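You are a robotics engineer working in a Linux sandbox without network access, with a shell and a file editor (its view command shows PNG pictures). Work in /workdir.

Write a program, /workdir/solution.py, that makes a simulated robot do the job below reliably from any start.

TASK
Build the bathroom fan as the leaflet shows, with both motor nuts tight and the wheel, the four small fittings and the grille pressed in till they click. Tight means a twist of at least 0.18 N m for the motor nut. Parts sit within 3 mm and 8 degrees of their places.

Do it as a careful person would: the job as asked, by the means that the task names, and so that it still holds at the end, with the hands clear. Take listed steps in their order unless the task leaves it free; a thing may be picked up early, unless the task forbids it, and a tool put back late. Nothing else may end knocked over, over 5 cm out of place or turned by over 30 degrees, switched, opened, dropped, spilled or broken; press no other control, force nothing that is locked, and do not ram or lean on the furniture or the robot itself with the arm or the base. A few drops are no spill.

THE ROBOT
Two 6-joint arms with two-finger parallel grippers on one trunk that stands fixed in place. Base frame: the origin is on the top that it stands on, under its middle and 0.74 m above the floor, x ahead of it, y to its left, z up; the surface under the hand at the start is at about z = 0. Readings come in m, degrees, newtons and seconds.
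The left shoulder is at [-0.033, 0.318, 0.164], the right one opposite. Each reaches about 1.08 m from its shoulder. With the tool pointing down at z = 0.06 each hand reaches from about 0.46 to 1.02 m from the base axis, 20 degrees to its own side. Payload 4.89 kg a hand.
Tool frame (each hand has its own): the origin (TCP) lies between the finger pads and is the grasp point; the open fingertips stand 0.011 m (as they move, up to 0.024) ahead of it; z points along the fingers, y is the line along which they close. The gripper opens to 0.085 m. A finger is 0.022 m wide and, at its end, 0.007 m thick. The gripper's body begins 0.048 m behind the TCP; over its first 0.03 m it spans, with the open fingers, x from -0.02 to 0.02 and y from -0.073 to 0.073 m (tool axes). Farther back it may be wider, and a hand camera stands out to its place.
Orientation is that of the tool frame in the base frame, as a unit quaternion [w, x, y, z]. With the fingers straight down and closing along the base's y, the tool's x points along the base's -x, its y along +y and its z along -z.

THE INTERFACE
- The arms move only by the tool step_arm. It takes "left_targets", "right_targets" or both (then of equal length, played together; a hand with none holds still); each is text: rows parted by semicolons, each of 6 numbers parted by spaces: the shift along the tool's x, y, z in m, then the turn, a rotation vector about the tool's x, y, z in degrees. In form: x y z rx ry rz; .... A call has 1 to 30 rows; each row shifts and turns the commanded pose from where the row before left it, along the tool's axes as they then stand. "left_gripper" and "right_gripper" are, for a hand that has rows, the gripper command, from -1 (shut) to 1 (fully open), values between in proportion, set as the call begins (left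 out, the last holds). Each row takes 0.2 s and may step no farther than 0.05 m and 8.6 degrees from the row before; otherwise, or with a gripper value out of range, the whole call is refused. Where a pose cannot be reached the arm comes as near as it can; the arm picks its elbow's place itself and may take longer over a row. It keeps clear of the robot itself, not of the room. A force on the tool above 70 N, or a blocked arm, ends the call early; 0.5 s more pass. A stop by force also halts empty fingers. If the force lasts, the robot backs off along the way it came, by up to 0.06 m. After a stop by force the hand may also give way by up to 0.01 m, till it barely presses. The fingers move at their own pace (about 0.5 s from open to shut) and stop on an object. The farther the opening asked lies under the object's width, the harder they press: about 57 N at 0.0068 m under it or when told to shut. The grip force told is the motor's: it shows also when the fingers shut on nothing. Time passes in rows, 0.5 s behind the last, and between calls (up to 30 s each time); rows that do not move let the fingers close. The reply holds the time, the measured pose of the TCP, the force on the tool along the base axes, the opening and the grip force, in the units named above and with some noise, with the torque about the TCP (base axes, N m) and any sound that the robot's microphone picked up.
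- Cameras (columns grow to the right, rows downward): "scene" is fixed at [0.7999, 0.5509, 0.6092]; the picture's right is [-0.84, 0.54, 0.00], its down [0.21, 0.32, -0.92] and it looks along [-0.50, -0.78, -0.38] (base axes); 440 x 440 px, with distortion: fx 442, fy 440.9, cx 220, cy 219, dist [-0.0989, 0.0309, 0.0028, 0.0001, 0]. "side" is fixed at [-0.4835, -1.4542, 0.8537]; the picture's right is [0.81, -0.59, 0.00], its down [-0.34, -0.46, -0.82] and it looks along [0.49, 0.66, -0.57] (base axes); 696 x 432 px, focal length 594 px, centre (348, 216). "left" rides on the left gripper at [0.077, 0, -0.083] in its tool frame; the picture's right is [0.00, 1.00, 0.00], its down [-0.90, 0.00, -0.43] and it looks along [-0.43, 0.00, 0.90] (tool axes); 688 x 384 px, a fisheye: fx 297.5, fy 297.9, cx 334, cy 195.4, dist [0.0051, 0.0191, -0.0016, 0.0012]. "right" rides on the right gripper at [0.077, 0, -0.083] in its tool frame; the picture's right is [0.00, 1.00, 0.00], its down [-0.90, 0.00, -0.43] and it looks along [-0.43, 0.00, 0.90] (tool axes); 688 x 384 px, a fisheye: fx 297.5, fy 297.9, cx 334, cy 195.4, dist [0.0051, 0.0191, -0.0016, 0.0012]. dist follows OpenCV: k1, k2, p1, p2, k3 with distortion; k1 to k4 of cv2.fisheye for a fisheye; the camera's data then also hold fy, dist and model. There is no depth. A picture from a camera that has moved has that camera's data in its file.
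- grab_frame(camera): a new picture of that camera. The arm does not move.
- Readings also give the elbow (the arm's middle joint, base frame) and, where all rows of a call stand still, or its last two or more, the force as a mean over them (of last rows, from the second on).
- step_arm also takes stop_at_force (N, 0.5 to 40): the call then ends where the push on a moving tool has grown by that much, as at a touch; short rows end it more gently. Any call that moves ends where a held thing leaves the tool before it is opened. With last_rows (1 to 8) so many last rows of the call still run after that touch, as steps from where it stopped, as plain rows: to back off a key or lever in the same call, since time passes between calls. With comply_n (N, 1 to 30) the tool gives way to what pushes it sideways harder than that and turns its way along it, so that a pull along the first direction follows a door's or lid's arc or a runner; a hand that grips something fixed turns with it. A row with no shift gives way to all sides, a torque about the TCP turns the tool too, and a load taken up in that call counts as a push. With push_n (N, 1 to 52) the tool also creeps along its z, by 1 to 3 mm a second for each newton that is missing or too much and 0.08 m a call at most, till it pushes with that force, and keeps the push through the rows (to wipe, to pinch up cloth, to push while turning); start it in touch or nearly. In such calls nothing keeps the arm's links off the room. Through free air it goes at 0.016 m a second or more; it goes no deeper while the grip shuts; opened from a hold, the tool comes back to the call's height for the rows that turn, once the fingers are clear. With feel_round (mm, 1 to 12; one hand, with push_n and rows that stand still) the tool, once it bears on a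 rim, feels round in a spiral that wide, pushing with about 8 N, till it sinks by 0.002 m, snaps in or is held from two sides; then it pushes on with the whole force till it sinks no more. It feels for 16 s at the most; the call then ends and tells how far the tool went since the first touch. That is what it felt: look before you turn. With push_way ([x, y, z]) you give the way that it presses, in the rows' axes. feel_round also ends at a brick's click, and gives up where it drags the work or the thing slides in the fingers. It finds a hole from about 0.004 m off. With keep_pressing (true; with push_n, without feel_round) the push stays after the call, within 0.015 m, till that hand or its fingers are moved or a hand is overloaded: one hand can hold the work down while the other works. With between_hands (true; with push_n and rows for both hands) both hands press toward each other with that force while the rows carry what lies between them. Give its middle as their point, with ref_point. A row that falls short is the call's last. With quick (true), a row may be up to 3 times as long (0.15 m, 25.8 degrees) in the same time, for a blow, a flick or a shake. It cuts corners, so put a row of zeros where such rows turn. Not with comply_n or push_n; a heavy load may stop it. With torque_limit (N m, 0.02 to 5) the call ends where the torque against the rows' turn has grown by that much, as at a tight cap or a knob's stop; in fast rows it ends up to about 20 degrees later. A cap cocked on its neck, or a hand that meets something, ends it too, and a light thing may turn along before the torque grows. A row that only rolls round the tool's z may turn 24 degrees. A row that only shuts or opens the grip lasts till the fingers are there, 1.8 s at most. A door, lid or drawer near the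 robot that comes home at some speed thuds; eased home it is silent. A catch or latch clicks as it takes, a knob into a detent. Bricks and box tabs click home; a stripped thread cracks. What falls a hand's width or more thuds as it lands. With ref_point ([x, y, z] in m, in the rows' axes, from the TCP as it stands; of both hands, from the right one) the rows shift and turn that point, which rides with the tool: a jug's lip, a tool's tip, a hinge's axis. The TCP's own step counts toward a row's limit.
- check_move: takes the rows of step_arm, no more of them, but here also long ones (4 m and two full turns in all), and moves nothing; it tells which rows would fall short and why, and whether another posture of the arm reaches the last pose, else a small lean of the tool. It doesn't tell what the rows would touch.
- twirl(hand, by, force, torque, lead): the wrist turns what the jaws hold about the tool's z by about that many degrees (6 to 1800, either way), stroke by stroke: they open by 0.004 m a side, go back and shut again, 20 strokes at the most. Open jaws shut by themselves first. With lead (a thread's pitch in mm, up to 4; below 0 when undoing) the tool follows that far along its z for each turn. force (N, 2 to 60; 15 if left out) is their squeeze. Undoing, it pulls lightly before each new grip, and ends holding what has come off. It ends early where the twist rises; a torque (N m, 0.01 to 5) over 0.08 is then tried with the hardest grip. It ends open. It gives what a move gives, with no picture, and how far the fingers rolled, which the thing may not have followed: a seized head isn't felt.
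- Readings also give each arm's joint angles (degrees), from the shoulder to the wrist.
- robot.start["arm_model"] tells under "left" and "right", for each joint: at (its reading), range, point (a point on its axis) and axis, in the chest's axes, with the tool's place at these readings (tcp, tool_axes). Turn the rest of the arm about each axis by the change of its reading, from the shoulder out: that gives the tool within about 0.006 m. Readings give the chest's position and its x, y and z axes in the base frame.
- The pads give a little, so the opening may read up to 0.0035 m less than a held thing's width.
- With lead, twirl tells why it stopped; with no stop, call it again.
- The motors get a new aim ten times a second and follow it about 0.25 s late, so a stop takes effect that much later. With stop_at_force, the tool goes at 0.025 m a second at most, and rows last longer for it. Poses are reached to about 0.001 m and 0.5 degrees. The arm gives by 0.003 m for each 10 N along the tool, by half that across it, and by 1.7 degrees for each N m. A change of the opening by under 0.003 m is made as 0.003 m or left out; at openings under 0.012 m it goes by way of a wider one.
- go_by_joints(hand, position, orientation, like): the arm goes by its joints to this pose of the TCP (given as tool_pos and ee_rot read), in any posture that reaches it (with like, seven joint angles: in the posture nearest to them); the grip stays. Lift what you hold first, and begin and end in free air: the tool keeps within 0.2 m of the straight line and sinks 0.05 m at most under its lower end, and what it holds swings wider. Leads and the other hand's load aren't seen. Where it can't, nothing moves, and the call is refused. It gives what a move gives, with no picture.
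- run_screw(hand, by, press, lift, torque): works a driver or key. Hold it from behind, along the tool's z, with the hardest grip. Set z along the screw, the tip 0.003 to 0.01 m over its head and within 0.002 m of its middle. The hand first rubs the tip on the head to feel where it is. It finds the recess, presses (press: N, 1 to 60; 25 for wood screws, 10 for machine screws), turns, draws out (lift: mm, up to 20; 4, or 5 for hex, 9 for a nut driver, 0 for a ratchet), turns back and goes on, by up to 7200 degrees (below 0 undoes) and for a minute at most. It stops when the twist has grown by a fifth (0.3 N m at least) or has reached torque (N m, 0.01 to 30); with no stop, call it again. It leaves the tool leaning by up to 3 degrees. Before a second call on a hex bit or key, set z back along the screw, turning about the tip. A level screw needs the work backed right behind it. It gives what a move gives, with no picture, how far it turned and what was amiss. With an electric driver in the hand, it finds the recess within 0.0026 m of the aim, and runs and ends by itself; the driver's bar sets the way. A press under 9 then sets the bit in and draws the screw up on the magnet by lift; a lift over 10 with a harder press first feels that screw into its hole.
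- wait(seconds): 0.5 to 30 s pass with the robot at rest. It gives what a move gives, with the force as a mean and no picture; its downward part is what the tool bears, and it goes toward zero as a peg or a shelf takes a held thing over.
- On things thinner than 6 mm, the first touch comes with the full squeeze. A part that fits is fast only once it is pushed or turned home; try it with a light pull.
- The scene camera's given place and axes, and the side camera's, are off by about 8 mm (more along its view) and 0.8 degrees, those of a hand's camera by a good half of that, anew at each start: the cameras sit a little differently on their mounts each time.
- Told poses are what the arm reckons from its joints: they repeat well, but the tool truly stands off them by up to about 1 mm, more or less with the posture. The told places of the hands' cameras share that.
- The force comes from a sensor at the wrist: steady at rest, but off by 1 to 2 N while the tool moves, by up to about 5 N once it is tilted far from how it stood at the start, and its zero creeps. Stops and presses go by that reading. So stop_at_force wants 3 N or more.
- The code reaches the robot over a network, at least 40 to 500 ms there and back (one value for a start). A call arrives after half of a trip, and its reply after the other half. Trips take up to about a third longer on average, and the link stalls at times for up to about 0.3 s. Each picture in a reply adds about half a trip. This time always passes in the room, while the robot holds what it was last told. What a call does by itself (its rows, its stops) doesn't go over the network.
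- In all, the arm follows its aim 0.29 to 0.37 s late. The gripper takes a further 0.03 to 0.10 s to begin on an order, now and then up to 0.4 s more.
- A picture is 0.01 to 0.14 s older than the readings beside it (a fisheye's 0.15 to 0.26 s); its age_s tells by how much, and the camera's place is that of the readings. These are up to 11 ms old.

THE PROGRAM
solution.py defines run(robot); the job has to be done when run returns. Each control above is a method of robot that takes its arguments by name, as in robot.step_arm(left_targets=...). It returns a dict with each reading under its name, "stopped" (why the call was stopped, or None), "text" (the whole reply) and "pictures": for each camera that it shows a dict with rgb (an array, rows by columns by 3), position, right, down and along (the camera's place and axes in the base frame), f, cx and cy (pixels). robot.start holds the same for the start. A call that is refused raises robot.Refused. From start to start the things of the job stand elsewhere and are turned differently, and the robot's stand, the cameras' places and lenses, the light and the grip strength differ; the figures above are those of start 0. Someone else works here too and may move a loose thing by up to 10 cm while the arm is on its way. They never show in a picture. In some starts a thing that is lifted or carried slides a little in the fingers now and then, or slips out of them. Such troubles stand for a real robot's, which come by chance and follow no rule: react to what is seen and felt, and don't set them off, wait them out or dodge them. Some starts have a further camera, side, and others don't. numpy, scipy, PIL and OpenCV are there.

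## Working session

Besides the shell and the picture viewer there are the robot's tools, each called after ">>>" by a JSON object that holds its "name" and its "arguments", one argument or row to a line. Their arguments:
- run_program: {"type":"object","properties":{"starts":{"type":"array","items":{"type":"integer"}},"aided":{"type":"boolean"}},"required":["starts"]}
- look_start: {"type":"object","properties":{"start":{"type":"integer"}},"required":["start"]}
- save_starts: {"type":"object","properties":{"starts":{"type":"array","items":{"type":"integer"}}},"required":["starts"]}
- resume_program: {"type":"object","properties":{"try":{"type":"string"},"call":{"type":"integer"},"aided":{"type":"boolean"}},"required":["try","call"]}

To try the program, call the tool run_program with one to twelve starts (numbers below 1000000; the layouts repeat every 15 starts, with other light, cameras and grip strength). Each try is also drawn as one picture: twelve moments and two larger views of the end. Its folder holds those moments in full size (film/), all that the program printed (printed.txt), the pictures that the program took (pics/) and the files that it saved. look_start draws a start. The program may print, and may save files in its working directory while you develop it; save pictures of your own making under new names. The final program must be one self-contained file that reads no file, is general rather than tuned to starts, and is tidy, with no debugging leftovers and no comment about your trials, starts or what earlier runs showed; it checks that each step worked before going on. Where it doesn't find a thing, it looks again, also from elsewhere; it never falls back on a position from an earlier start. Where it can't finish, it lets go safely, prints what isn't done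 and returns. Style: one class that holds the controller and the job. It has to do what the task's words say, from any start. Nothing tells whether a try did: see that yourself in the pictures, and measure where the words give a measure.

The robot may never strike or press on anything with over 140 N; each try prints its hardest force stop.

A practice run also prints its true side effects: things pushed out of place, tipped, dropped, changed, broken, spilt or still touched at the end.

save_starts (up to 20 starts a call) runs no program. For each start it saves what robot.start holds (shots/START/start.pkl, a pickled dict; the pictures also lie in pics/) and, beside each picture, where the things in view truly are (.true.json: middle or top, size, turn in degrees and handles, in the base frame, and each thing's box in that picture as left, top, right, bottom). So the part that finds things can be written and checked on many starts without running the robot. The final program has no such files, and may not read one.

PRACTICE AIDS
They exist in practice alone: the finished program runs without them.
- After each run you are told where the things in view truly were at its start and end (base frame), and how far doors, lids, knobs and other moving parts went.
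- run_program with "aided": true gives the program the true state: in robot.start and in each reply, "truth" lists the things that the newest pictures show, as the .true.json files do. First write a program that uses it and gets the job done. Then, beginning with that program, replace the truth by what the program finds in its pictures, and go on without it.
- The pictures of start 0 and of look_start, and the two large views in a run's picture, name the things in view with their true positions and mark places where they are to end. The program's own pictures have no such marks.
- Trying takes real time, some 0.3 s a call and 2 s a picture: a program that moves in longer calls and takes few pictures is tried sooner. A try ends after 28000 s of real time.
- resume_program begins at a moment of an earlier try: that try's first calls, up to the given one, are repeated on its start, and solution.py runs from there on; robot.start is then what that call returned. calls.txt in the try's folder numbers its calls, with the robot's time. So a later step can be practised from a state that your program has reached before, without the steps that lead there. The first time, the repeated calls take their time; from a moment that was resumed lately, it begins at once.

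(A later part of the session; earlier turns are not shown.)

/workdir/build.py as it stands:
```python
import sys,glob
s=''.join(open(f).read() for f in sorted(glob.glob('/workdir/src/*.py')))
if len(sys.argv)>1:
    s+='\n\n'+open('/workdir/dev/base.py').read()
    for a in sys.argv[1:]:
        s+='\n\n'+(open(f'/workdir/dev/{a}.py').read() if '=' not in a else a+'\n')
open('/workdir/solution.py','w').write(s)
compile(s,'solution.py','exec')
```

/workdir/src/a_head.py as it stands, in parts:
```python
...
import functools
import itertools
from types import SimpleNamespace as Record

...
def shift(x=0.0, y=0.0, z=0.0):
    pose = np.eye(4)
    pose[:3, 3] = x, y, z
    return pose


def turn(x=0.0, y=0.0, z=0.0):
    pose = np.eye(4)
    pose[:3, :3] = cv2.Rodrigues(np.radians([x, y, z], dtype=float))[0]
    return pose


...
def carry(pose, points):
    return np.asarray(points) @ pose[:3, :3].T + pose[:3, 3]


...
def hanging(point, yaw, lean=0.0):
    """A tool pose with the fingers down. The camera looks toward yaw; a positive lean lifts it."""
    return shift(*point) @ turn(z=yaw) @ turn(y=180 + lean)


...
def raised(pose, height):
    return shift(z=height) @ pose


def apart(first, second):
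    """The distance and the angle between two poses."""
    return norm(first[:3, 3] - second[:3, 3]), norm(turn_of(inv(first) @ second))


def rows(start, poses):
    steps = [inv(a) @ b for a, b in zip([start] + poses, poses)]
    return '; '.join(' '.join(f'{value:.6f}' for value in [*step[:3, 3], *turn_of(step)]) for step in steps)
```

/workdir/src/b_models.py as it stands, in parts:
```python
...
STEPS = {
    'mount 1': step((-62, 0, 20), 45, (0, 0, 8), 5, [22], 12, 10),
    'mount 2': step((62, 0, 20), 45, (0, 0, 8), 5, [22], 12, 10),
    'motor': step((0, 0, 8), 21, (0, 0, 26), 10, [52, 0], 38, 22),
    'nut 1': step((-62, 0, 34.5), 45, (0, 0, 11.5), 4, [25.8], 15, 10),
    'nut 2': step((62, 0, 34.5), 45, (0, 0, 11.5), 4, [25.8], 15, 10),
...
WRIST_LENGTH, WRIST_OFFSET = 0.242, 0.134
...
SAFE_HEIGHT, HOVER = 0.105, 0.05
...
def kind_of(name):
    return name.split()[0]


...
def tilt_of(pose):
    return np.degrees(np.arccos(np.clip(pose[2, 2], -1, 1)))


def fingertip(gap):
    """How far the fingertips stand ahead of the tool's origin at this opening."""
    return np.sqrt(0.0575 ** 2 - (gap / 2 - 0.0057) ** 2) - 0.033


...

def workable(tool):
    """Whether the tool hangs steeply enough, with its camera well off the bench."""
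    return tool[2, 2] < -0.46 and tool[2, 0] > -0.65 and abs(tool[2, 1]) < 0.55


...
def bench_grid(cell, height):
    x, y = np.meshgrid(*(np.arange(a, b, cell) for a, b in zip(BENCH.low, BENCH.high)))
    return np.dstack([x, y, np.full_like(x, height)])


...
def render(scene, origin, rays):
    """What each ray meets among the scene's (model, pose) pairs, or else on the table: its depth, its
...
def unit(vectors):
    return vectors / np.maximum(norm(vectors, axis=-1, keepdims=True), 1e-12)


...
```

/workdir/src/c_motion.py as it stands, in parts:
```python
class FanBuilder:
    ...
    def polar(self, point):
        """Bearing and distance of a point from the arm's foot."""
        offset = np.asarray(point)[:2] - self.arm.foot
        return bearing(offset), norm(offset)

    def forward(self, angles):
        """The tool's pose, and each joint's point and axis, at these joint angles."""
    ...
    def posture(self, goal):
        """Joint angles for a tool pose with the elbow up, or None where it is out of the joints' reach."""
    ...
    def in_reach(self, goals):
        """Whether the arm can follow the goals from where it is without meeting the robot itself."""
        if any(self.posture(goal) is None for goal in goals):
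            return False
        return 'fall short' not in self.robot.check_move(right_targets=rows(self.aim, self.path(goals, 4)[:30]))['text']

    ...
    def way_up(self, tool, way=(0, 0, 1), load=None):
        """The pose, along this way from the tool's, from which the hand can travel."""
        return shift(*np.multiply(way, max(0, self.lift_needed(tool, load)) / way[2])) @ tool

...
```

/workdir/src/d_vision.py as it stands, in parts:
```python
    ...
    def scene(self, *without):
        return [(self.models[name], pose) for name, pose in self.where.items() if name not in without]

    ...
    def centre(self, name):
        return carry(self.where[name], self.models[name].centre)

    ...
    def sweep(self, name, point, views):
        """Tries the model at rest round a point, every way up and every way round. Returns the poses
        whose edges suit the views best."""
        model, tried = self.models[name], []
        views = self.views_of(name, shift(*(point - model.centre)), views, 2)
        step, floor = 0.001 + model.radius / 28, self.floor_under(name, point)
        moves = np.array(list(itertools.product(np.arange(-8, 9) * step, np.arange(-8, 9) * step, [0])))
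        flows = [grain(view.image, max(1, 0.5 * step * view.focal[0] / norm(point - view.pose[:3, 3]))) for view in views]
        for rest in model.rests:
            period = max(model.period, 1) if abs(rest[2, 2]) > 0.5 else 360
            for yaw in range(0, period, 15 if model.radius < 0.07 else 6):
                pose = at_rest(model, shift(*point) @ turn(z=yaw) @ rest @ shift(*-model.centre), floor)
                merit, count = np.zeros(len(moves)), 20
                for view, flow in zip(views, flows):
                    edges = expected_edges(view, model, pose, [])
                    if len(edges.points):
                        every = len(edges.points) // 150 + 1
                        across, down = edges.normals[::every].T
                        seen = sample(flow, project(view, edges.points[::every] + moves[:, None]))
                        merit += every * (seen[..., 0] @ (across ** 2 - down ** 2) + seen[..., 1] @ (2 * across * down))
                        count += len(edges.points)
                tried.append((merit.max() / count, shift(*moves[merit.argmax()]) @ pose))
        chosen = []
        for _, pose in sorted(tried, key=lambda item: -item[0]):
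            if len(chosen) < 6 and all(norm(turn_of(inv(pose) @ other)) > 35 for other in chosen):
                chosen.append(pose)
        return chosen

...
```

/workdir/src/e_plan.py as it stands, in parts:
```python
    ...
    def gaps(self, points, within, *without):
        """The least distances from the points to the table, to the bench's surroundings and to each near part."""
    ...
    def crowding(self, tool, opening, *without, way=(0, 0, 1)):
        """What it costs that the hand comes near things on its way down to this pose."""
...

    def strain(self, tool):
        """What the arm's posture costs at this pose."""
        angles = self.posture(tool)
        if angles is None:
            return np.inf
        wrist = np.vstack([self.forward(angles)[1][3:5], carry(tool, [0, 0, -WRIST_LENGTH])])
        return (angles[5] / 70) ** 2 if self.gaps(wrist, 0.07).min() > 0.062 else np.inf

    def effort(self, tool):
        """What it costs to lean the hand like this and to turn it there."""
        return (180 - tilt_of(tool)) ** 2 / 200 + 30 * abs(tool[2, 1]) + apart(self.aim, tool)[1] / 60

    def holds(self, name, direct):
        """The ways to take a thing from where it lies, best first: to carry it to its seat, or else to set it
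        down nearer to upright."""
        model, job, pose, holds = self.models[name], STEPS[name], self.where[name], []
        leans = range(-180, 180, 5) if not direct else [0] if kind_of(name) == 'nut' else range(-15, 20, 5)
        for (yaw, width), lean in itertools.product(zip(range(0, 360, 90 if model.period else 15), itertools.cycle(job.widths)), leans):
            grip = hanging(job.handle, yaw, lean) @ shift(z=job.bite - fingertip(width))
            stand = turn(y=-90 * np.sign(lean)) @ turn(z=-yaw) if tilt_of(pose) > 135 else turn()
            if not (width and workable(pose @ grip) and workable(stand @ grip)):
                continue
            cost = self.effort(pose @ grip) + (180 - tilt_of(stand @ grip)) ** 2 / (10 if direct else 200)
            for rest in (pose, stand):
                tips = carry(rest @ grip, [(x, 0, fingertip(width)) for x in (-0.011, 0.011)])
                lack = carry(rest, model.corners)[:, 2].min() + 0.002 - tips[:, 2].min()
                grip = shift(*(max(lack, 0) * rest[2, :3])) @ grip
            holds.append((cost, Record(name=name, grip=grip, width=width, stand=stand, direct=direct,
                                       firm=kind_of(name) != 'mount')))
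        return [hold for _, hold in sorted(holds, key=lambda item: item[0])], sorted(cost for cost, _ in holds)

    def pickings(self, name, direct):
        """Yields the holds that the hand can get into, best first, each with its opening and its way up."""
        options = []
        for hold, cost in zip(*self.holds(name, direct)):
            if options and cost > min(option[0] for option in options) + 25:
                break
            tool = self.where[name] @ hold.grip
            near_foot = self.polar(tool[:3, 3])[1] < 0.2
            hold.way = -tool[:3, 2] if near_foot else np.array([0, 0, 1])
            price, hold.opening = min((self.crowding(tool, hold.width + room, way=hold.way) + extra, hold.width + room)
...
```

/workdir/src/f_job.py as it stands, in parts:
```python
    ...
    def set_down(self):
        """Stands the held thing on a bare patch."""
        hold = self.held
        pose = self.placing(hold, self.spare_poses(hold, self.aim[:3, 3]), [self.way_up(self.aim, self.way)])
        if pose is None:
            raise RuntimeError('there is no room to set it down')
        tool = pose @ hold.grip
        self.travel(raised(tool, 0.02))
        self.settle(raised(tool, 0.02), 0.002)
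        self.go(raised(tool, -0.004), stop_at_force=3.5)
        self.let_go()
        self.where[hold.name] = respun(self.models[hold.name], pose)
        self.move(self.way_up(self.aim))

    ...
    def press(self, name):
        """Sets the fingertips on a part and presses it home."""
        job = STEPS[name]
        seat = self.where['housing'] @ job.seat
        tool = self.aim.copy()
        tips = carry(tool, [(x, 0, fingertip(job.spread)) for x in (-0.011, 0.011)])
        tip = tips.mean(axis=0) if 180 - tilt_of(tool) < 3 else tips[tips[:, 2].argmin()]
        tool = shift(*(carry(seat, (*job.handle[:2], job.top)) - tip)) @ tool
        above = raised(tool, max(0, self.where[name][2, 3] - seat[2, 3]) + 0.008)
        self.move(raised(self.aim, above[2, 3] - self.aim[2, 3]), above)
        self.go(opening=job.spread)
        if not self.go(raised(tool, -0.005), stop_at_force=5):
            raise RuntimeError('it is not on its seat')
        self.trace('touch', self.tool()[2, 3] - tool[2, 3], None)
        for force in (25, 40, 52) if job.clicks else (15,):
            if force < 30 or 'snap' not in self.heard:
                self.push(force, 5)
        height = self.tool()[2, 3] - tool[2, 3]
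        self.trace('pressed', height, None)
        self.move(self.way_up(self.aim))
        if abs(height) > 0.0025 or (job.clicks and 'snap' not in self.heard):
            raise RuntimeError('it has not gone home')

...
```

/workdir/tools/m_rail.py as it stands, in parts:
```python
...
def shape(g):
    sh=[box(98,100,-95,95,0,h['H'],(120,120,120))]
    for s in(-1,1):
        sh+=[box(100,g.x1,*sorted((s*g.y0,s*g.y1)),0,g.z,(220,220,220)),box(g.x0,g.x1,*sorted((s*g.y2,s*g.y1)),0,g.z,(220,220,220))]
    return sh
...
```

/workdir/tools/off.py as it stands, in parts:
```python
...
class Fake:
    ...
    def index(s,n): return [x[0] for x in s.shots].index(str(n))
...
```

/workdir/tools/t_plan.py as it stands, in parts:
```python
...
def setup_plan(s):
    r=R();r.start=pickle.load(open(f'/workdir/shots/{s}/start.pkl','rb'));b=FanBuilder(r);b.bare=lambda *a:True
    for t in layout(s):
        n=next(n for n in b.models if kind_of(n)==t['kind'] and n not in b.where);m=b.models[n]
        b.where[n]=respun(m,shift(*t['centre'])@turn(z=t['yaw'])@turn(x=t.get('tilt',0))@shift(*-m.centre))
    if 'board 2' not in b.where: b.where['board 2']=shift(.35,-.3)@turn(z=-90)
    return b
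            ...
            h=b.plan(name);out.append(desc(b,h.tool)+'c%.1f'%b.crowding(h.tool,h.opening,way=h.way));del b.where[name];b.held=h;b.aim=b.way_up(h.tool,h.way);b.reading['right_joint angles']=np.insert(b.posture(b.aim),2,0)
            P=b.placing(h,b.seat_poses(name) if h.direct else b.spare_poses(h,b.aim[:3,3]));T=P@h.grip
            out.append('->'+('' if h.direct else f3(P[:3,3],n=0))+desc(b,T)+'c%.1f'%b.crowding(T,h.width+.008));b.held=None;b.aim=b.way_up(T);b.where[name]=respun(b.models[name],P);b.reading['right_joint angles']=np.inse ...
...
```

```bash
cd /workdir && python3 - <<'EOF'
s=open('src/a_head.py').read()
s=s.replace("import itertools\n","import heapq\nimport itertools\n")
s=s.replace('''def rows(start''','''def cheapest_first(options, surcharge):
    """Yields the items of (cost, item) pairs by their full cost, working out a surcharge only once it matters."""
    queue = sorted((cost, number, False) for number, (cost, _) in enumerate(options))
    while queue:
        cost, number, complete = heapq.heappop(queue)
        if complete and cost < np.inf:
            yield options[number][1]
        elif not complete:
            heapq.heappush(queue, (cost + surcharge(options[number][1]), number, True))


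def rows(start''')
open('src/a_head.py','w').write(s)
s=open('src/e_plan.py').read()
s=s[:s.index("    def strain(")]+'''    def strain(self, tool):
        """What the arm's posture costs at this pose. The wrist cannot come close to the arm's foot."""
        wrist = carry(tool, [0, 0, -WRIST_LENGTH])
        room = self.polar(wrist)[1] - np.interp(wrist[2], (0.27, 0.32), (0.247, 0.2))
        angles = self.posture(tool) if room > 0 else None
        if angles is None or self.gaps(np.vstack([self.forward(angles)[1][3:5], wrist]), 0.07).min() < 0.062:
            return np.inf
        return (angles[5] / 70) ** 2 + 200 * max(0, 0.02 - room)

    def effort(self, tool):
        """What it costs to lean the hand like this and to turn it there."""
        return (180 - tilt_of(tool)) ** 2 / 300 + 30 * abs(tool[2, 1]) + apart(self.aim, tool)[1] / 60

    def holds(self, name, direct):
        """The ways, with their costs, to hold a thing as it lies: to carry it to its seat, or else to set it
        down nearer to upright."""
        model, job, pose, holds = self.models[name], STEPS[name], self.where[name], []
        sides = zip(range(0, 360, 90 if model.period else 15), itertools.cycle(job.widths))
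        leans = range(-180, 180, 5) if not direct else [0] if kind_of(name) == 'nut' else range(-15, 20, 5)
        rolls = not model.period and 45 < tilt_of(pose) < 135
        highest = (self.centre(name)[2] if rolls else carry(pose, model.corners)[:, 2].max()) - 0.004
        for (yaw, width), lean in itertools.product(sides, leans):
            grip = hanging(job.handle, yaw, lean) @ shift(z=job.bite - fingertip(width))
            stand = turn(y=-90 * np.sign(lean)) @ turn(z=-yaw) if tilt_of(pose) > 135 else turn()
            if not (width and workable(pose @ grip) and workable(stand @ grip)):
                continue
            for rest in (stand, pose):
                lack = carry(rest, model.corners)[:, 2].min() + 0.002 - pad_corners(rest @ grip, width)[0, 2]
                grip = shift(*(max(lack, 0) * rest[2, :3])) @ grip
            cost = self.effort(pose @ grip) + (180 - tilt_of(stand @ grip)) ** 2 / (10 if direct else 300)
            for lift, room in itertools.product((0, 0.003, 0.006), (0.012, 0.006)):
                tool = raised(pose @ grip, lift)
                if pad_corners(tool, width)[0, 2] < highest:
                    way = -tool[:3, 2] if self.polar(tool[:3, 3])[1] < 0.2 else np.array([0, 0, 1])
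                    holds.append((cost + 1500 * lift + 300 * (0.012 - room), Record(
                        name=name, tool=tool, grip=inv(pose) @ tool, way=way, width=width, opening=width + room,
                        stand=stand, direct=direct, firm=kind_of(name) != 'mount')))
        return holds

    def seat_poses(self, name):
        seat = self.where['housing'] @ STEPS[name].seat
        return [(0, seat @ turn(z=spin)) for spin in range(0, 360, self.models[name].period or 15)]

    def spare_spots(self, name, near):
        """Bare, level places with their costs, where a thing could be set down and taken up again."""
        grid, sky, need = bench_grid(0.004, 0), np.array([0.3, -0.6, 100]), self.models[name].radius + 0.008
        rays = unit(grid - sky).reshape(-1, 3)
        grid[..., 2] = np.maximum(sky[2] + rays[:, 2] * render(self.scene(name), sky, rays).depth, 0).reshape(grid.shape[:2])
        level = (grid[..., 2] < 0.007) & (cv2.morphologyEx(grid[..., 2], cv2.MORPH_GRADIENT, np.ones((3, 3))) < 0.002)
        room = 0.004 * cv2.distanceTransform(np.pad(level, 1).astype(np.uint8), cv2.DIST_L2, 5)[1:-1, 1:-1]
        past_housing = norm((grid + near)[..., :2] / 2 - self.where['housing'][:2, 3], axis=2) < 0.17
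        cost = 20 * norm(grid - near, axis=2) + 150 * np.maximum(need + 0.02 - room, 0) + 5 * past_housing
        cost[(room < need) | (abs(norm(grid[..., :2] - self.arm.foot, axis=2) - 0.45) > 0.17)] = np.inf
        spots = []
        while len(spots) < 6 and cost.min() < np.inf:
            best = np.unravel_index(cost.argmin(), cost.shape)
            spots.append((cost[best], grid[best]))
            cost[norm(grid - grid[best], axis=2) < 0.045] = np.inf
        return spots

    def spare_poses(self, hold, spots):
        model, poses = self.models[hold.name], []
        for (cost, point), yaw in itertools.product(spots, range(0, 360, 30)):
            pose = shift(*point) @ turn(z=yaw) @ hold.stand @ shift(*-model.centre)
            poses.append((cost, raised(pose, point[2] - carry(pose, model.corners)[:, 2].min())))
        return poses

    def placing(self, hold, poses, route):
        """The best of the poses to which the hand can bring a held thing after the route, or None."""
        def surcharge(pose):
            cost = self.crowding(pose @ hold.grip, hold.width + 0.008, hold.name)
            return cost + (cost < np.inf and self.strain(pose @ hold.grip))

        options = [(cost + self.effort(pose @ hold.grip) / 2, pose) for cost, pose in poses]
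        for pose in itertools.islice(cheapest_first(options, surcharge), 4):
            if self.in_reach([*route, self.way_up(pose @ hold.grip, load=hold), pose @ hold.grip]):
                return pose
        return None

    def plan(self, name):
        """A hold on a thing from which it can go to its seat, or failing that to a better place to take it from."""
        def surcharge(hold):
            cost = self.strain(hold.tool)
            return cost + (cost < np.inf and self.crowding(hold.tool, hold.opening, way=hold.way))

        for direct in (True, False):
            spots, refused = [] if direct else self.spare_spots(name, self.centre(name)), []
            for hold in cheapest_first(self.holds(name, direct), surcharge):
                if any(apart(hold.tool, other)[1] < 3 for other in refused):
                    continue
                route = [self.way_up(self.aim, self.way), self.way_up(hold.tool, hold.way), hold.tool,
                         self.way_up(hold.tool, hold.way, hold)]
                poses = self.seat_poses(name) if direct else self.spare_poses(hold, spots)
                if self.in_reach(route) and self.placing(hold, poses, route) is not None:
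                    hold.hover = shift(*(HOVER * hold.way)) @ hold.tool
                    return hold
                refused.append(hold.tool)
        raise RuntimeError('there is no room to take it')
'''
open('src/e_plan.py','w').write(s)
s=open('src/b_models.py').read()
s=s.replace('''def workable(tool):''','''def pad_corners(tool, gap):
    """Where the two ends of the fingertips' edge are, the lower one first."""
    corners = carry(tool, [(x, 0, fingertip(gap)) for x in (-0.011, 0.011)])
    return corners[corners[:, 2].argsort()]


def workable(tool):''')
open('src/b_models.py','w').write(s)
s=open('src/f_job.py').read()
s=s.replace('''        pose = self.placing(hold, self.spare_poses(hold, self.aim[:3, 3]), [self.way_up(self.aim, self.way)])
''','''        poses = self.spare_poses(hold, self.spare_spots(hold.name, self.aim[:3, 3] * (1, 1, 0)))
        pose = self.placing(hold, poses, [self.way_up(self.aim, self.way)])
''').replace('''        tips = carry(tool, [(x, 0, fingertip(job.spread)) for x in (-0.011, 0.011)])
        tip = tips.mean(axis=0) if 180 - tilt_of(tool) < 3 else tips[tips[:, 2].argmin()]
''','''        corners = pad_corners(tool, job.spread)
        tip = corners.mean(axis=0) if tilt_of(tool) > 177 else corners[0]
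''')
open('src/f_job.py','w').write(s)
s=open('src/d_vision.py').read()
s=s.replace("self.views","views")
open('src/d_vision.py','w').write(s)
s=open('tools/t_plan.py').read()
s=s.replace("b.spare_poses(h,b.aim[:3,3]))","b.spare_poses(h,b.spare_spots(name,b.aim[:3,3]*(1,1,0))),[])")
s=s.replace("@turn(z=t['yaw'])@turn(x=t.get('tilt',0))","@turn(z=t['yaw']+(-153 if (s,t['kind'])==(1,'capacitor') else 0))@turn(x=t.get('tilt',0))")
open('tools/t_plan.py','w').write(s)
EOF
export OMP_NUM_THREADS=1 OPENBLAS_NUM_THREADS=1; (python3 tools/t_plan.py 1,0,2,3,5,6,7,8 > /tmp/a.txt 2>&1 & python3 tools/t_plan.py 4,9,10,11,12,13,14 > /tmp/b.txt 2>&1; wait); head -13 /tmp/a.txt; head -13 /tmp/b.txt; cat /tmp/a.txt /tmp/b.txt | grep -E "==|FAIL|Error|c[3-9]\.|c[1-9][0-9]\.| [1-9][0-9]\.[0-9]s"
```

```text
== layout 1 []
mount 1     1.8s (r138 z29 y68 l30)c1.3 ->[144 -152 0](r291 z29 y75 l30)c1.6 (r281 z27 y60 l-0)c0.3 ->(r313 z47 y-67 l-0)c0.0
mount 2     0.6s (r348 z27 y80 l-0)c0.3 ->(r393 z47 y-67 l-0)c0.0
motor       0.1s (r515 z43 y-88 l-0)c0.0 ->(r350 z45 y-82 l-0)c0.0
nut 1       1.2s (r192 z31 y0 l20)c2.0 ->[148 -152 0](r286 z30 y15 l20)c0.0 (r282 z32 y30 l-0)c0.0 ->(r313 z66 y-52 l-0)c0.0
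nut 2       1.0s (r183 z37 y0 l20)c0.0 ->[148 -152 0](r285 z30 y-0 l20)c0.0 (r282 z32 y15 l-0)c0.0 ->(r393 z66 y-52 l-0)c0.0
wheel       0.1s (r552 z42 y-58 l-0)c0.0 ->(r350 z90 y-52 l-0)c0.0
gland       0.5s (r529 z39 y-59 l-0)c0.0 ->(r348 z79 y-7 l-0)c0.1
receptacle  0.4s (r430 z34 y-52 l-30)c1.2 ->[264 -820 6](r467 z36 y-60 l60)c0.0 (r449 z45 y-60 l-0)c0.0 ->(r257 z79 y8 l-0)c0.0
sensor      0.1s (r589 z44 y2 l-0)c0.0 ->(r442 z78 y8 l-0)c1.1
capacitor   0.8s (r672 z32 y-90 l50)c4.8 ->[344 -964 6](r600 z45 y-60 l-40)c0.0 (r614 z49 y-90 l-0)c0.0 ->(r377 z83 y8 l-0)c0.0
collar      0.1s (r666 z106 y-88 l-0)c0.0 ->(r445 z103 y-82 l-0)c0.0
grille      0.1s (r345 z46 y0 l-0)c0.0 ->(r350 z115 y8 l-0)c0.0
== layout 4 []
mount 1     0.4s (r207 z34 y12 l10)c1.1 ->(r358 z48 y-12 l10)c0.0
mount 2     0.8s (r348 z27 y80 l-0)c0.3 ->(r239 z47 y-27 l-0)c0.0
motor       0.1s (r509 z43 y-90 l-0)c0.0 ->(r296 z45 y-12 l-0)c0.0
nut 1       1.3s (r151 z29 y64 l30)c0.3 ->[128 -148 0](r290 z29 y60 l30)c0.8 (r280 z32 y60 l-0)c0.0 ->(r355 z66 y-27 l-0)c0.0
nut 2       0.8s (r182 z37 y0 l20)c0.0 ->[148 -152 0](r284 z30 y-0 l20)c0.0 (r282 z32 y15 l-0)c0.0 ->(r239 z66 y-42 l-0)c0.0
wheel       0.1s (r542 z42 y-49 l-0)c0.0 ->(r296 z90 y-57 l-0)c0.0
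gland       0.2s (r450 z39 y-68 l-0)c0.0 ->(r219 z79 y-87 l-0)c0.1
receptacle  0.4s (r444 z32 y-147 l50)c1.4 ->[272 -864 6](r478 z41 y-90 l-40)c0.0 (r492 z45 y-90 l-0)c0.0 ->(r338 z79 y-102 l-0)c0.0
sensor      0.1s (r579 z44 y-180 l-0)c0.0 ->(r279 z78 y-102 l-0)c1.1
capacitor   0.7s (r620 z36 y-223 l-30)c0.3 ->[292 -960 6](r598 z40 y-120 l60)c0.0 (r588 z49 y-90 l-0)c0.0 ->(r381 z83 y-102 l-0)c0.0
collar      0.1s (r681 z106 y-67 l-5)c0.1 ->(r183 z103 y-192 l-5)c0.0
grille      0.1s (r345 z46 y0 l-0)c0.0 ->(r296 z115 y-102 l-0)c0.0
== layout 1 []
capacitor   0.8s (r672 z32 y-90 l50)c4.8 ->[344 -964 6](r600 z45 y-60 l-40)c0.0 (r614 z49 y-90 l-0)c0.0 ->(r377 z83 y8 l-0)c0.0
== layout 0 []
== layout 2 []
capacitor   0.6s FAIL there is no room to take it
== layout 3 []
== layout 5 []
capacitor   0.6s FAIL there is no room to take it
== layout 6 []
capacitor   0.9s FAIL there is no room to take it
== layout 7 []
nut 1       2.6s (r196 z36 y-79 l-11)c5.6 ->[300 -120 0](r373 z30 y15 l-40)c0.0 (r384 z32 y30 l-0)c0.0 ->(r325 z66 y-58 l-0)c0.0
capacitor   0.9s FAIL there is no room to take it
== layout 8 []
== layout 4 []
== layout 9 []
receptacle  0.2s FAIL there is no room to take it
capacitor   0.7s FAIL there is no room to take it
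== layout 10 []
mount 1     1.0s (r295 z33 y-7 l-0)c5.1 ->(r246 z47 y-37 l-0)c0.0
== layout 11 []
== layout 12 []
== layout 13 []
== layout 14 []
sensor      0.3s (r604 z34 y-102 l-30)c3.0 ->[260 -964 6](r596 z35 y-90 l60)c0.0 (r580 z44 y-90 l-0)c0.0 ->(r380 z78 y-130 l-0)c1.1
```

```bash
cd /workdir && python3 build.py j && cat tools/lg.sh
```

```text
#!/bin/bash
# usage: lg.sh run [from] [to] [width]
d=$(ls -d /workdir/runs/$1* | head -1)
grep -v " pic \| check " $d/log.txt | sed "s/z\[[-0. 1]* -1.00\]//; s/'right_gripper'/G/; s/'//g; s/stopped in row \([0-9]*\) (right hand)/STOP\1/" | sed -n "${2:-1},${3:-\$}p" | cut -c1-${4:-200}
```

>>> {"name": "run_program", "arguments": {
  "starts": [0,2,7,9],
  "aided": true
}}

```text
start 0: the program ran to its end; ended at 22 s after 21 calls; force stops 0; side effects: none; picture: runs/017_start0/film.png
truly, at the start (base frame, m): fan housing middle [0.35, -0.568, 0.041], turned -86.0 degrees; motor mount middle [0.095, -0.319, 0.006], turned -152.0 degrees; fan motor middle [0.325, -0.855, 0.038], turned -90.0 degrees; motor mount middle [0.083, -0.178, 0.006], turned 159.0 degrees; duct collar middle [0.44, -0.949, 0.051], turned -124.0 degrees; motor nut middle [0.265, -0.13, 0.008], turned -90.0 degrees; motor capacitor middle [0.308, -0.976, 0.019], turned -60.0 degrees; motor nut middle [0.233, -0.373, 0.014], turned 159.0 degrees; blower wheel middle [0.432, -0.825, 0.019], turned -90.0 degrees; fan grille middle [0.383, -0.3, 0.023], turned -90.0 degrees; fan receptacle middle [0.242, -0.805, 0.021], turned -90.0 degrees; cable gland middle [0.147, -0.971, 0.014], turned 29.0 degrees; humidity sensor middle [0.242, -0.97, 0.022], turned -90.0 degrees; orange crew t-shirt middle [0.192, 0.143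, 0.044], its own corners (two of the hem, then the upper outer ends) [[0.098, 0.135, 0.003], [0.202, 0.162, 0.002], [0.111, 0.014, 0.012], [0.123, 0.202, 0.001]], the middle of its top edge [0.302, 0.111, 0.004], 12% lying open; fan parts board middle [0.35, -0.89, 0.006], turned -90.0 degrees; fan grille board middle [0.35, -0.3, 0.006], turned -90.0 degrees
truly, at the end (base frame, m): fan housing middle [0.35, -0.568, 0.041], turned -86.0 degrees; motor mount middle [0.095, -0.319, 0.006], turned -152.0 degrees; fan motor middle [0.325, -0.855, 0.038], turned -90.0 degrees; motor mount middle [0.083, -0.178, 0.006], turned 159.0 degrees; duct collar middle [0.44, -0.949, 0.051], turned -124.0 degrees; motor nut middle [0.265, -0.13, 0.008], turned -90.0 degrees; motor capacitor middle [0.308, -0.976, 0.019], turned -60.0 degrees; motor nut middle [0.233, -0.373, 0.014], turned 159.0 degrees; blower wheel middle [0.432, -0.825, 0.019], turned -90.0 degrees; fan grille middle [0.383, -0.3, 0.023], turned -90.0 degrees; fan receptacle middle [0.242, -0.805, 0.021], turned -90.0 degrees; cable gland middle [0.147, -0.971, 0.014], turned 29.0 degrees; humidity sensor middle [0.242, -0.97, 0.022], turned -90.0 degrees; fan grille board middle [0.35, -0.3, 0.006], turned -90.0 degrees; orange crew t-shirt middle [0.192, 0.143, 0.044], its own corners (two of the hem, then the upper outer ends) [[0.098, 0.135, 0.003], [0.202, 0.162, 0.002], [0.111, 0.014, 0.012], [0.123, 0.202, 0.001]], the middle of its top edge [0.302, 0.111, 0.004], 12% lying open
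d
    self.survey()
    ~~~~~~~~~~~^^
  File "solution.py", line 1270, in survey
    FanBuilder.survey(b)
    ~~~~~~~~~~~~~~~~~^^^
  File "solution.py", line 866, in survey
    views += self.calibrate(views)
             ~~~~~~~~~~~~~~^^^^^^^
  File "solution.py", line 846, in calibrate
    for guess in self.sweep('housing', point, views):
                 ~~~~~~~~~~^^^^^^^^^^^^^^^^^^^^^^^^^
  File "solution.py", line 754, in sweep
    views = views_of(name, shift(*(point - model.centre)), views, 2)
            ^^^^^^^^
NameError: name 'views_of' is not defined. Did you mean: 'self.views_of'?

start 2: the program ran to its end; ended at 24 s after 21 calls; force stops 0; side effects: none; picture: runs/017_start2/film.png
truly, at the start (base frame, m): fan housing middle [0.348, -0.606, 0.041], turned -94.0 degrees; motor mount middle [0.284, -0.141, 0.006], turned -20.0 degrees; fan motor middle [0.332, -0.846, 0.038], turned 93.0 degrees; motor mount middle [0.241, -0.147, 0.006], turned -10.0 degrees; duct collar middle [0.427, -0.976, 0.051], turned 1.0 degrees; motor nut middle [0.221, -0.195, 0.014], turned 149.0 degrees; motor capacitor middle [0.371, -1.005, 0.019], turned 128.0 degrees; motor nut middle [0.241, -0.358, 0.014], turned -84.0 degrees; blower wheel middle [0.43, -0.833, 0.019], turned -87.0 degrees; fan grille middle [0.383, -0.3, 0.023], turned -90.0 degrees; fan receptacle middle [0.251, -0.796, 0.016], turned 68.0 degrees; cable gland middle [0.217, -0.92, 0.02], turned -57.0 degrees; humidity sensor middle [0.249, -0.989, 0.022], turned -87.0 degrees; fan parts board middle [0.352, -0.903, 0.006], turned -87.0 degrees; orange crew t-shirt middle [0.192, 0.143, 0.044], its own corners (two of the hem, then the upper outer ends) [[0.098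, 0.135, 0.003], [0.202, 0.162, 0.002], [0.111, 0.014, 0.012], [0.123, 0.202, 0.001]], the middle of its top edge [0.302, 0.111, 0.004], 12% lying open; fan grille board middle [0.35, -0.3, 0.006], turned -90.0 degrees
truly, at the end (base frame, m): fan housing middle [0.348, -0.606, 0.041], turned -94.0 degrees; motor mount middle [0.284, -0.141, 0.006], turned -20.0 degrees; fan motor middle [0.332, -0.846, 0.038], turned 93.0 degrees; motor mount middle [0.241, -0.147, 0.006], turned -10.0 degrees; duct collar middle [0.427, -0.976, 0.051], turned 1.0 degrees; motor nut middle [0.221, -0.195, 0.014], turned 149.0 degrees; motor capacitor middle [0.371, -1.005, 0.019], turned 128.0 degrees; motor nut middle [0.241, -0.358, 0.014], turned -84.0 degrees; blower wheel middle [0.43, -0.833, 0.019], turned -87.0 degrees; fan grille middle [0.383, -0.3, 0.023], turned -90.0 degrees; fan receptacle middle [0.251, -0.796, 0.016], turned 68.0 degrees; cable gland middle [0.217, -0.92, 0.02], turned -57.0 degrees; humidity sensor middle [0.249, -0.989, 0.022], turned -87.0 degrees; fan grille board middle [0.35, -0.3, 0.006], turned -90.0 degrees; orange crew t-shirt middle [0.192, 0.143, 0.044], its own corners (two of the hem, then the upper outer ends) [[0.098, 0.135, 0.003], [0.202, 0.162, 0.002], [0.111, 0.014, 0.012], [0.123, 0.202, 0.001]], the middle of its top edge [0.302, 0.111, 0.004], 12% lying open
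d
    self.survey()
    ~~~~~~~~~~~^^
  File "solution.py", line 1270, in survey
    FanBuilder.survey(b)
    ~~~~~~~~~~~~~~~~~^^^
  File "solution.py", line 866, in survey
    views += self.calibrate(views)
             ~~~~~~~~~~~~~~^^^^^^^
  File "solution.py", line 846, in calibrate
    for guess in self.sweep('housing', point, views):
                 ~~~~~~~~~~^^^^^^^^^^^^^^^^^^^^^^^^^
  File "solution.py", line 754, in sweep
    views = views_of(name, shift(*(point - model.centre)), views, 2)
            ^^^^^^^^
NameError: name 'views_of' is not defined. Did you mean: 'self.views_of'?

start 7: the program ran to its end; ended at 21 s after 21 calls; force stops 0; side effects: none; picture: runs/017_start7/film.png
truly, at the start (base frame, m): fan housing middle [0.368, -0.596, 0.041], turned -88.0 degrees; motor mount middle [0.16, -0.139, 0.006], turned 84.0 degrees; fan motor middle [0.325, -0.855, 0.038], turned -90.0 degrees; motor mount middle [0.253, -0.135, 0.006], turned 65.0 degrees; duct collar middle [0.408, -0.93, 0.051], turned 94.0 degrees; motor nut middle [0.19, -0.278, 0.01], turned 24.0 degrees; motor capacitor middle [0.284, -0.966, 0.019], turned 117.0 degrees; motor nut middle [0.232, -0.394, 0.014], turned -90.0 degrees; blower wheel middle [0.432, -0.825, 0.019], turned -90.0 degrees; fan grille middle [0.383, -0.305, 0.023], turned -90.0 degrees; fan receptacle middle [0.24, -0.791, 0.016], turned 76.0 degrees; cable gland middle [0.15, -0.845, 0.014], turned 135.0 degrees; humidity sensor middle [0.242, -0.97, 0.022], turned -90.0 degrees; fan parts board middle [0.35, -0.89, 0.006], turned -90.0 degrees; fan grille board middle [0.35, -0.305, 0.006], turned -90.0 degrees
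truly, at the end (base frame, m): fan housing middle [0.368, -0.596, 0.041], turned -88.0 degrees; motor mount middle [0.16, -0.139, 0.006], turned 84.0 degrees; fan motor middle [0.325, -0.855, 0.038], turned -90.0 degrees; motor mount middle [0.253, -0.135, 0.006], turned 65.0 degrees; duct collar middle [0.408, -0.93, 0.051], turned 94.0 degrees; motor nut middle [0.19, -0.278, 0.01], turned 24.0 degrees; motor capacitor middle [0.284, -0.966, 0.019], turned 117.0 degrees; motor nut middle [0.232, -0.394, 0.014], turned -90.0 degrees; blower wheel middle [0.432, -0.825, 0.019], turned -90.0 degrees; fan grille middle [0.383, -0.305, 0.023], turned -90.0 degrees; fan receptacle middle [0.24, -0.791, 0.016], turned 76.0 degrees; cable gland middle [0.15, -0.845, 0.014], turned 135.0 degrees; humidity sensor middle [0.242, -0.97, 0.022], turned -90.0 degrees; fan grille board middle [0.35, -0.305, 0.006], turned -90.0 degrees; orange crew t-shirt middle [0.192, 0.143, 0.044], its own corners (two of the hem, then the upper outer ends) [[0.098, 0.135, 0.003], [0.202, 0.162, 0.002], [0.111, 0.014, 0.012], [0.123, 0.202, 0.001]], the middle of its top edge [0.302, 0.111, 0.004], 12% lying open
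d
    self.survey()
    ~~~~~~~~~~~^^
  File "solution.py", line 1270, in survey
    FanBuilder.survey(b)
    ~~~~~~~~~~~~~~~~~^^^
  File "solution.py", line 866, in survey
    views += self.calibrate(views)
             ~~~~~~~~~~~~~~^^^^^^^
  File "solution.py", line 846, in calibrate
    for guess in self.sweep('housing', point, views):
                 ~~~~~~~~~~^^^^^^^^^^^^^^^^^^^^^^^^^
  File "solution.py", line 754, in sweep
    views = views_of(name, shift(*(point - model.centre)), views, 2)
            ^^^^^^^^
NameError: name 'views_of' is not defined. Did you mean: 'self.views_of'?

start 9: the program ran to its end; ended at 25 s after 21 calls; force stops 0; side effects: none; picture: runs/017_start9/film.png
truly, at the start (base frame, m): fan housing middle [0.349, -0.59, 0.041], turned 76.0 degrees; motor mount middle [0.292, -0.14, 0.006], turned 68.0 degrees; fan motor middle [0.325, -0.855, 0.038], turned -90.0 degrees; motor mount middle [0.139, -0.148, 0.006], turned 96.0 degrees; duct collar middle [0.406, -0.951, 0.051], turned 144.0 degrees; motor nut middle [0.087, -0.268, 0.008], turned -43.0 degrees; motor capacitor middle [0.29, -0.987, 0.019], turned 123.0 degrees; motor nut middle [0.233, -0.39, 0.014], turned -90.0 degrees; blower wheel middle [0.432, -0.825, 0.019], turned -90.0 degrees; fan grille middle [0.383, -0.3, 0.023], turned -90.0 degrees; fan receptacle middle [0.269, -0.779, 0.016], turned -178.0 degrees; cable gland middle [0.066, -0.941, 0.014], turned 150.0 degrees; humidity sensor middle [0.242, -0.97, 0.022], turned -90.0 degrees; fan parts board middle [0.35, -0.89, 0.006], turned -90.0 degrees; orange crew t-shirt middle [0.192, 0.143, 0.044], its own corners (two of the hem, then the upper outer ends) [[0.098,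 0.135, 0.003], [0.202, 0.162, 0.002], [0.111, 0.014, 0.012], [0.123, 0.202, 0.001]], the middle of its top edge [0.302, 0.111, 0.004], 12% lying open; fan grille board middle [0.35, -0.3, 0.006], turned -90.0 degrees
truly, at the end (base frame, m): fan housing middle [0.349, -0.59, 0.041], turned 76.0 degrees; motor mount middle [0.292, -0.14, 0.006], turned 68.0 degrees; fan motor middle [0.325, -0.855, 0.038], turned -90.0 degrees; motor mount middle [0.139, -0.148, 0.006], turned 96.0 degrees; duct collar middle [0.406, -0.951, 0.051], turned 144.0 degrees; motor nut middle [0.087, -0.268, 0.008], turned -43.0 degrees; motor capacitor middle [0.29, -0.987, 0.019], turned 123.0 degrees; motor nut middle [0.233, -0.39, 0.014], turned -90.0 degrees; blower wheel middle [0.432, -0.825, 0.019], turned -90.0 degrees; fan grille middle [0.383, -0.3, 0.023], turned -90.0 degrees; fan receptacle middle [0.269, -0.779, 0.016], turned -178.0 degrees; cable gland middle [0.066, -0.941, 0.014], turned 150.0 degrees; humidity sensor middle [0.242, -0.97, 0.022], turned -90.0 degrees; fan grille board middle [0.35, -0.3, 0.006], turned -90.0 degrees; orange crew t-shirt middle [0.192, 0.143, 0.044], its own corners (two of the hem, then the upper outer ends) [[0.098, 0.135, 0.003], [0.202, 0.162, 0.002], [0.111, 0.014, 0.012], [0.123, 0.202, 0.001]], the middle of its top edge [0.302, 0.111, 0.004], 12% lying open
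d
    self.survey()
    ~~~~~~~~~~~^^
  File "solution.py", line 1270, in survey
    FanBuilder.survey(b)
    ~~~~~~~~~~~~~~~~~^^^
  File "solution.py", line 866, in survey
    views += self.calibrate(views)
             ~~~~~~~~~~~~~~^^^^^^^
  File "solution.py", line 846, in calibrate
    for guess in self.sweep('housing', point, views):
                 ~~~~~~~~~~^^^^^^^^^^^^^^^^^^^^^^^^^
  File "solution.py", line 754, in sweep
    views = views_of(name, shift(*(point - model.centre)), views, 2)
            ^^^^^^^^
NameError: name 'views_of' is not defined. Did you mean: 'self.views_of'?
```

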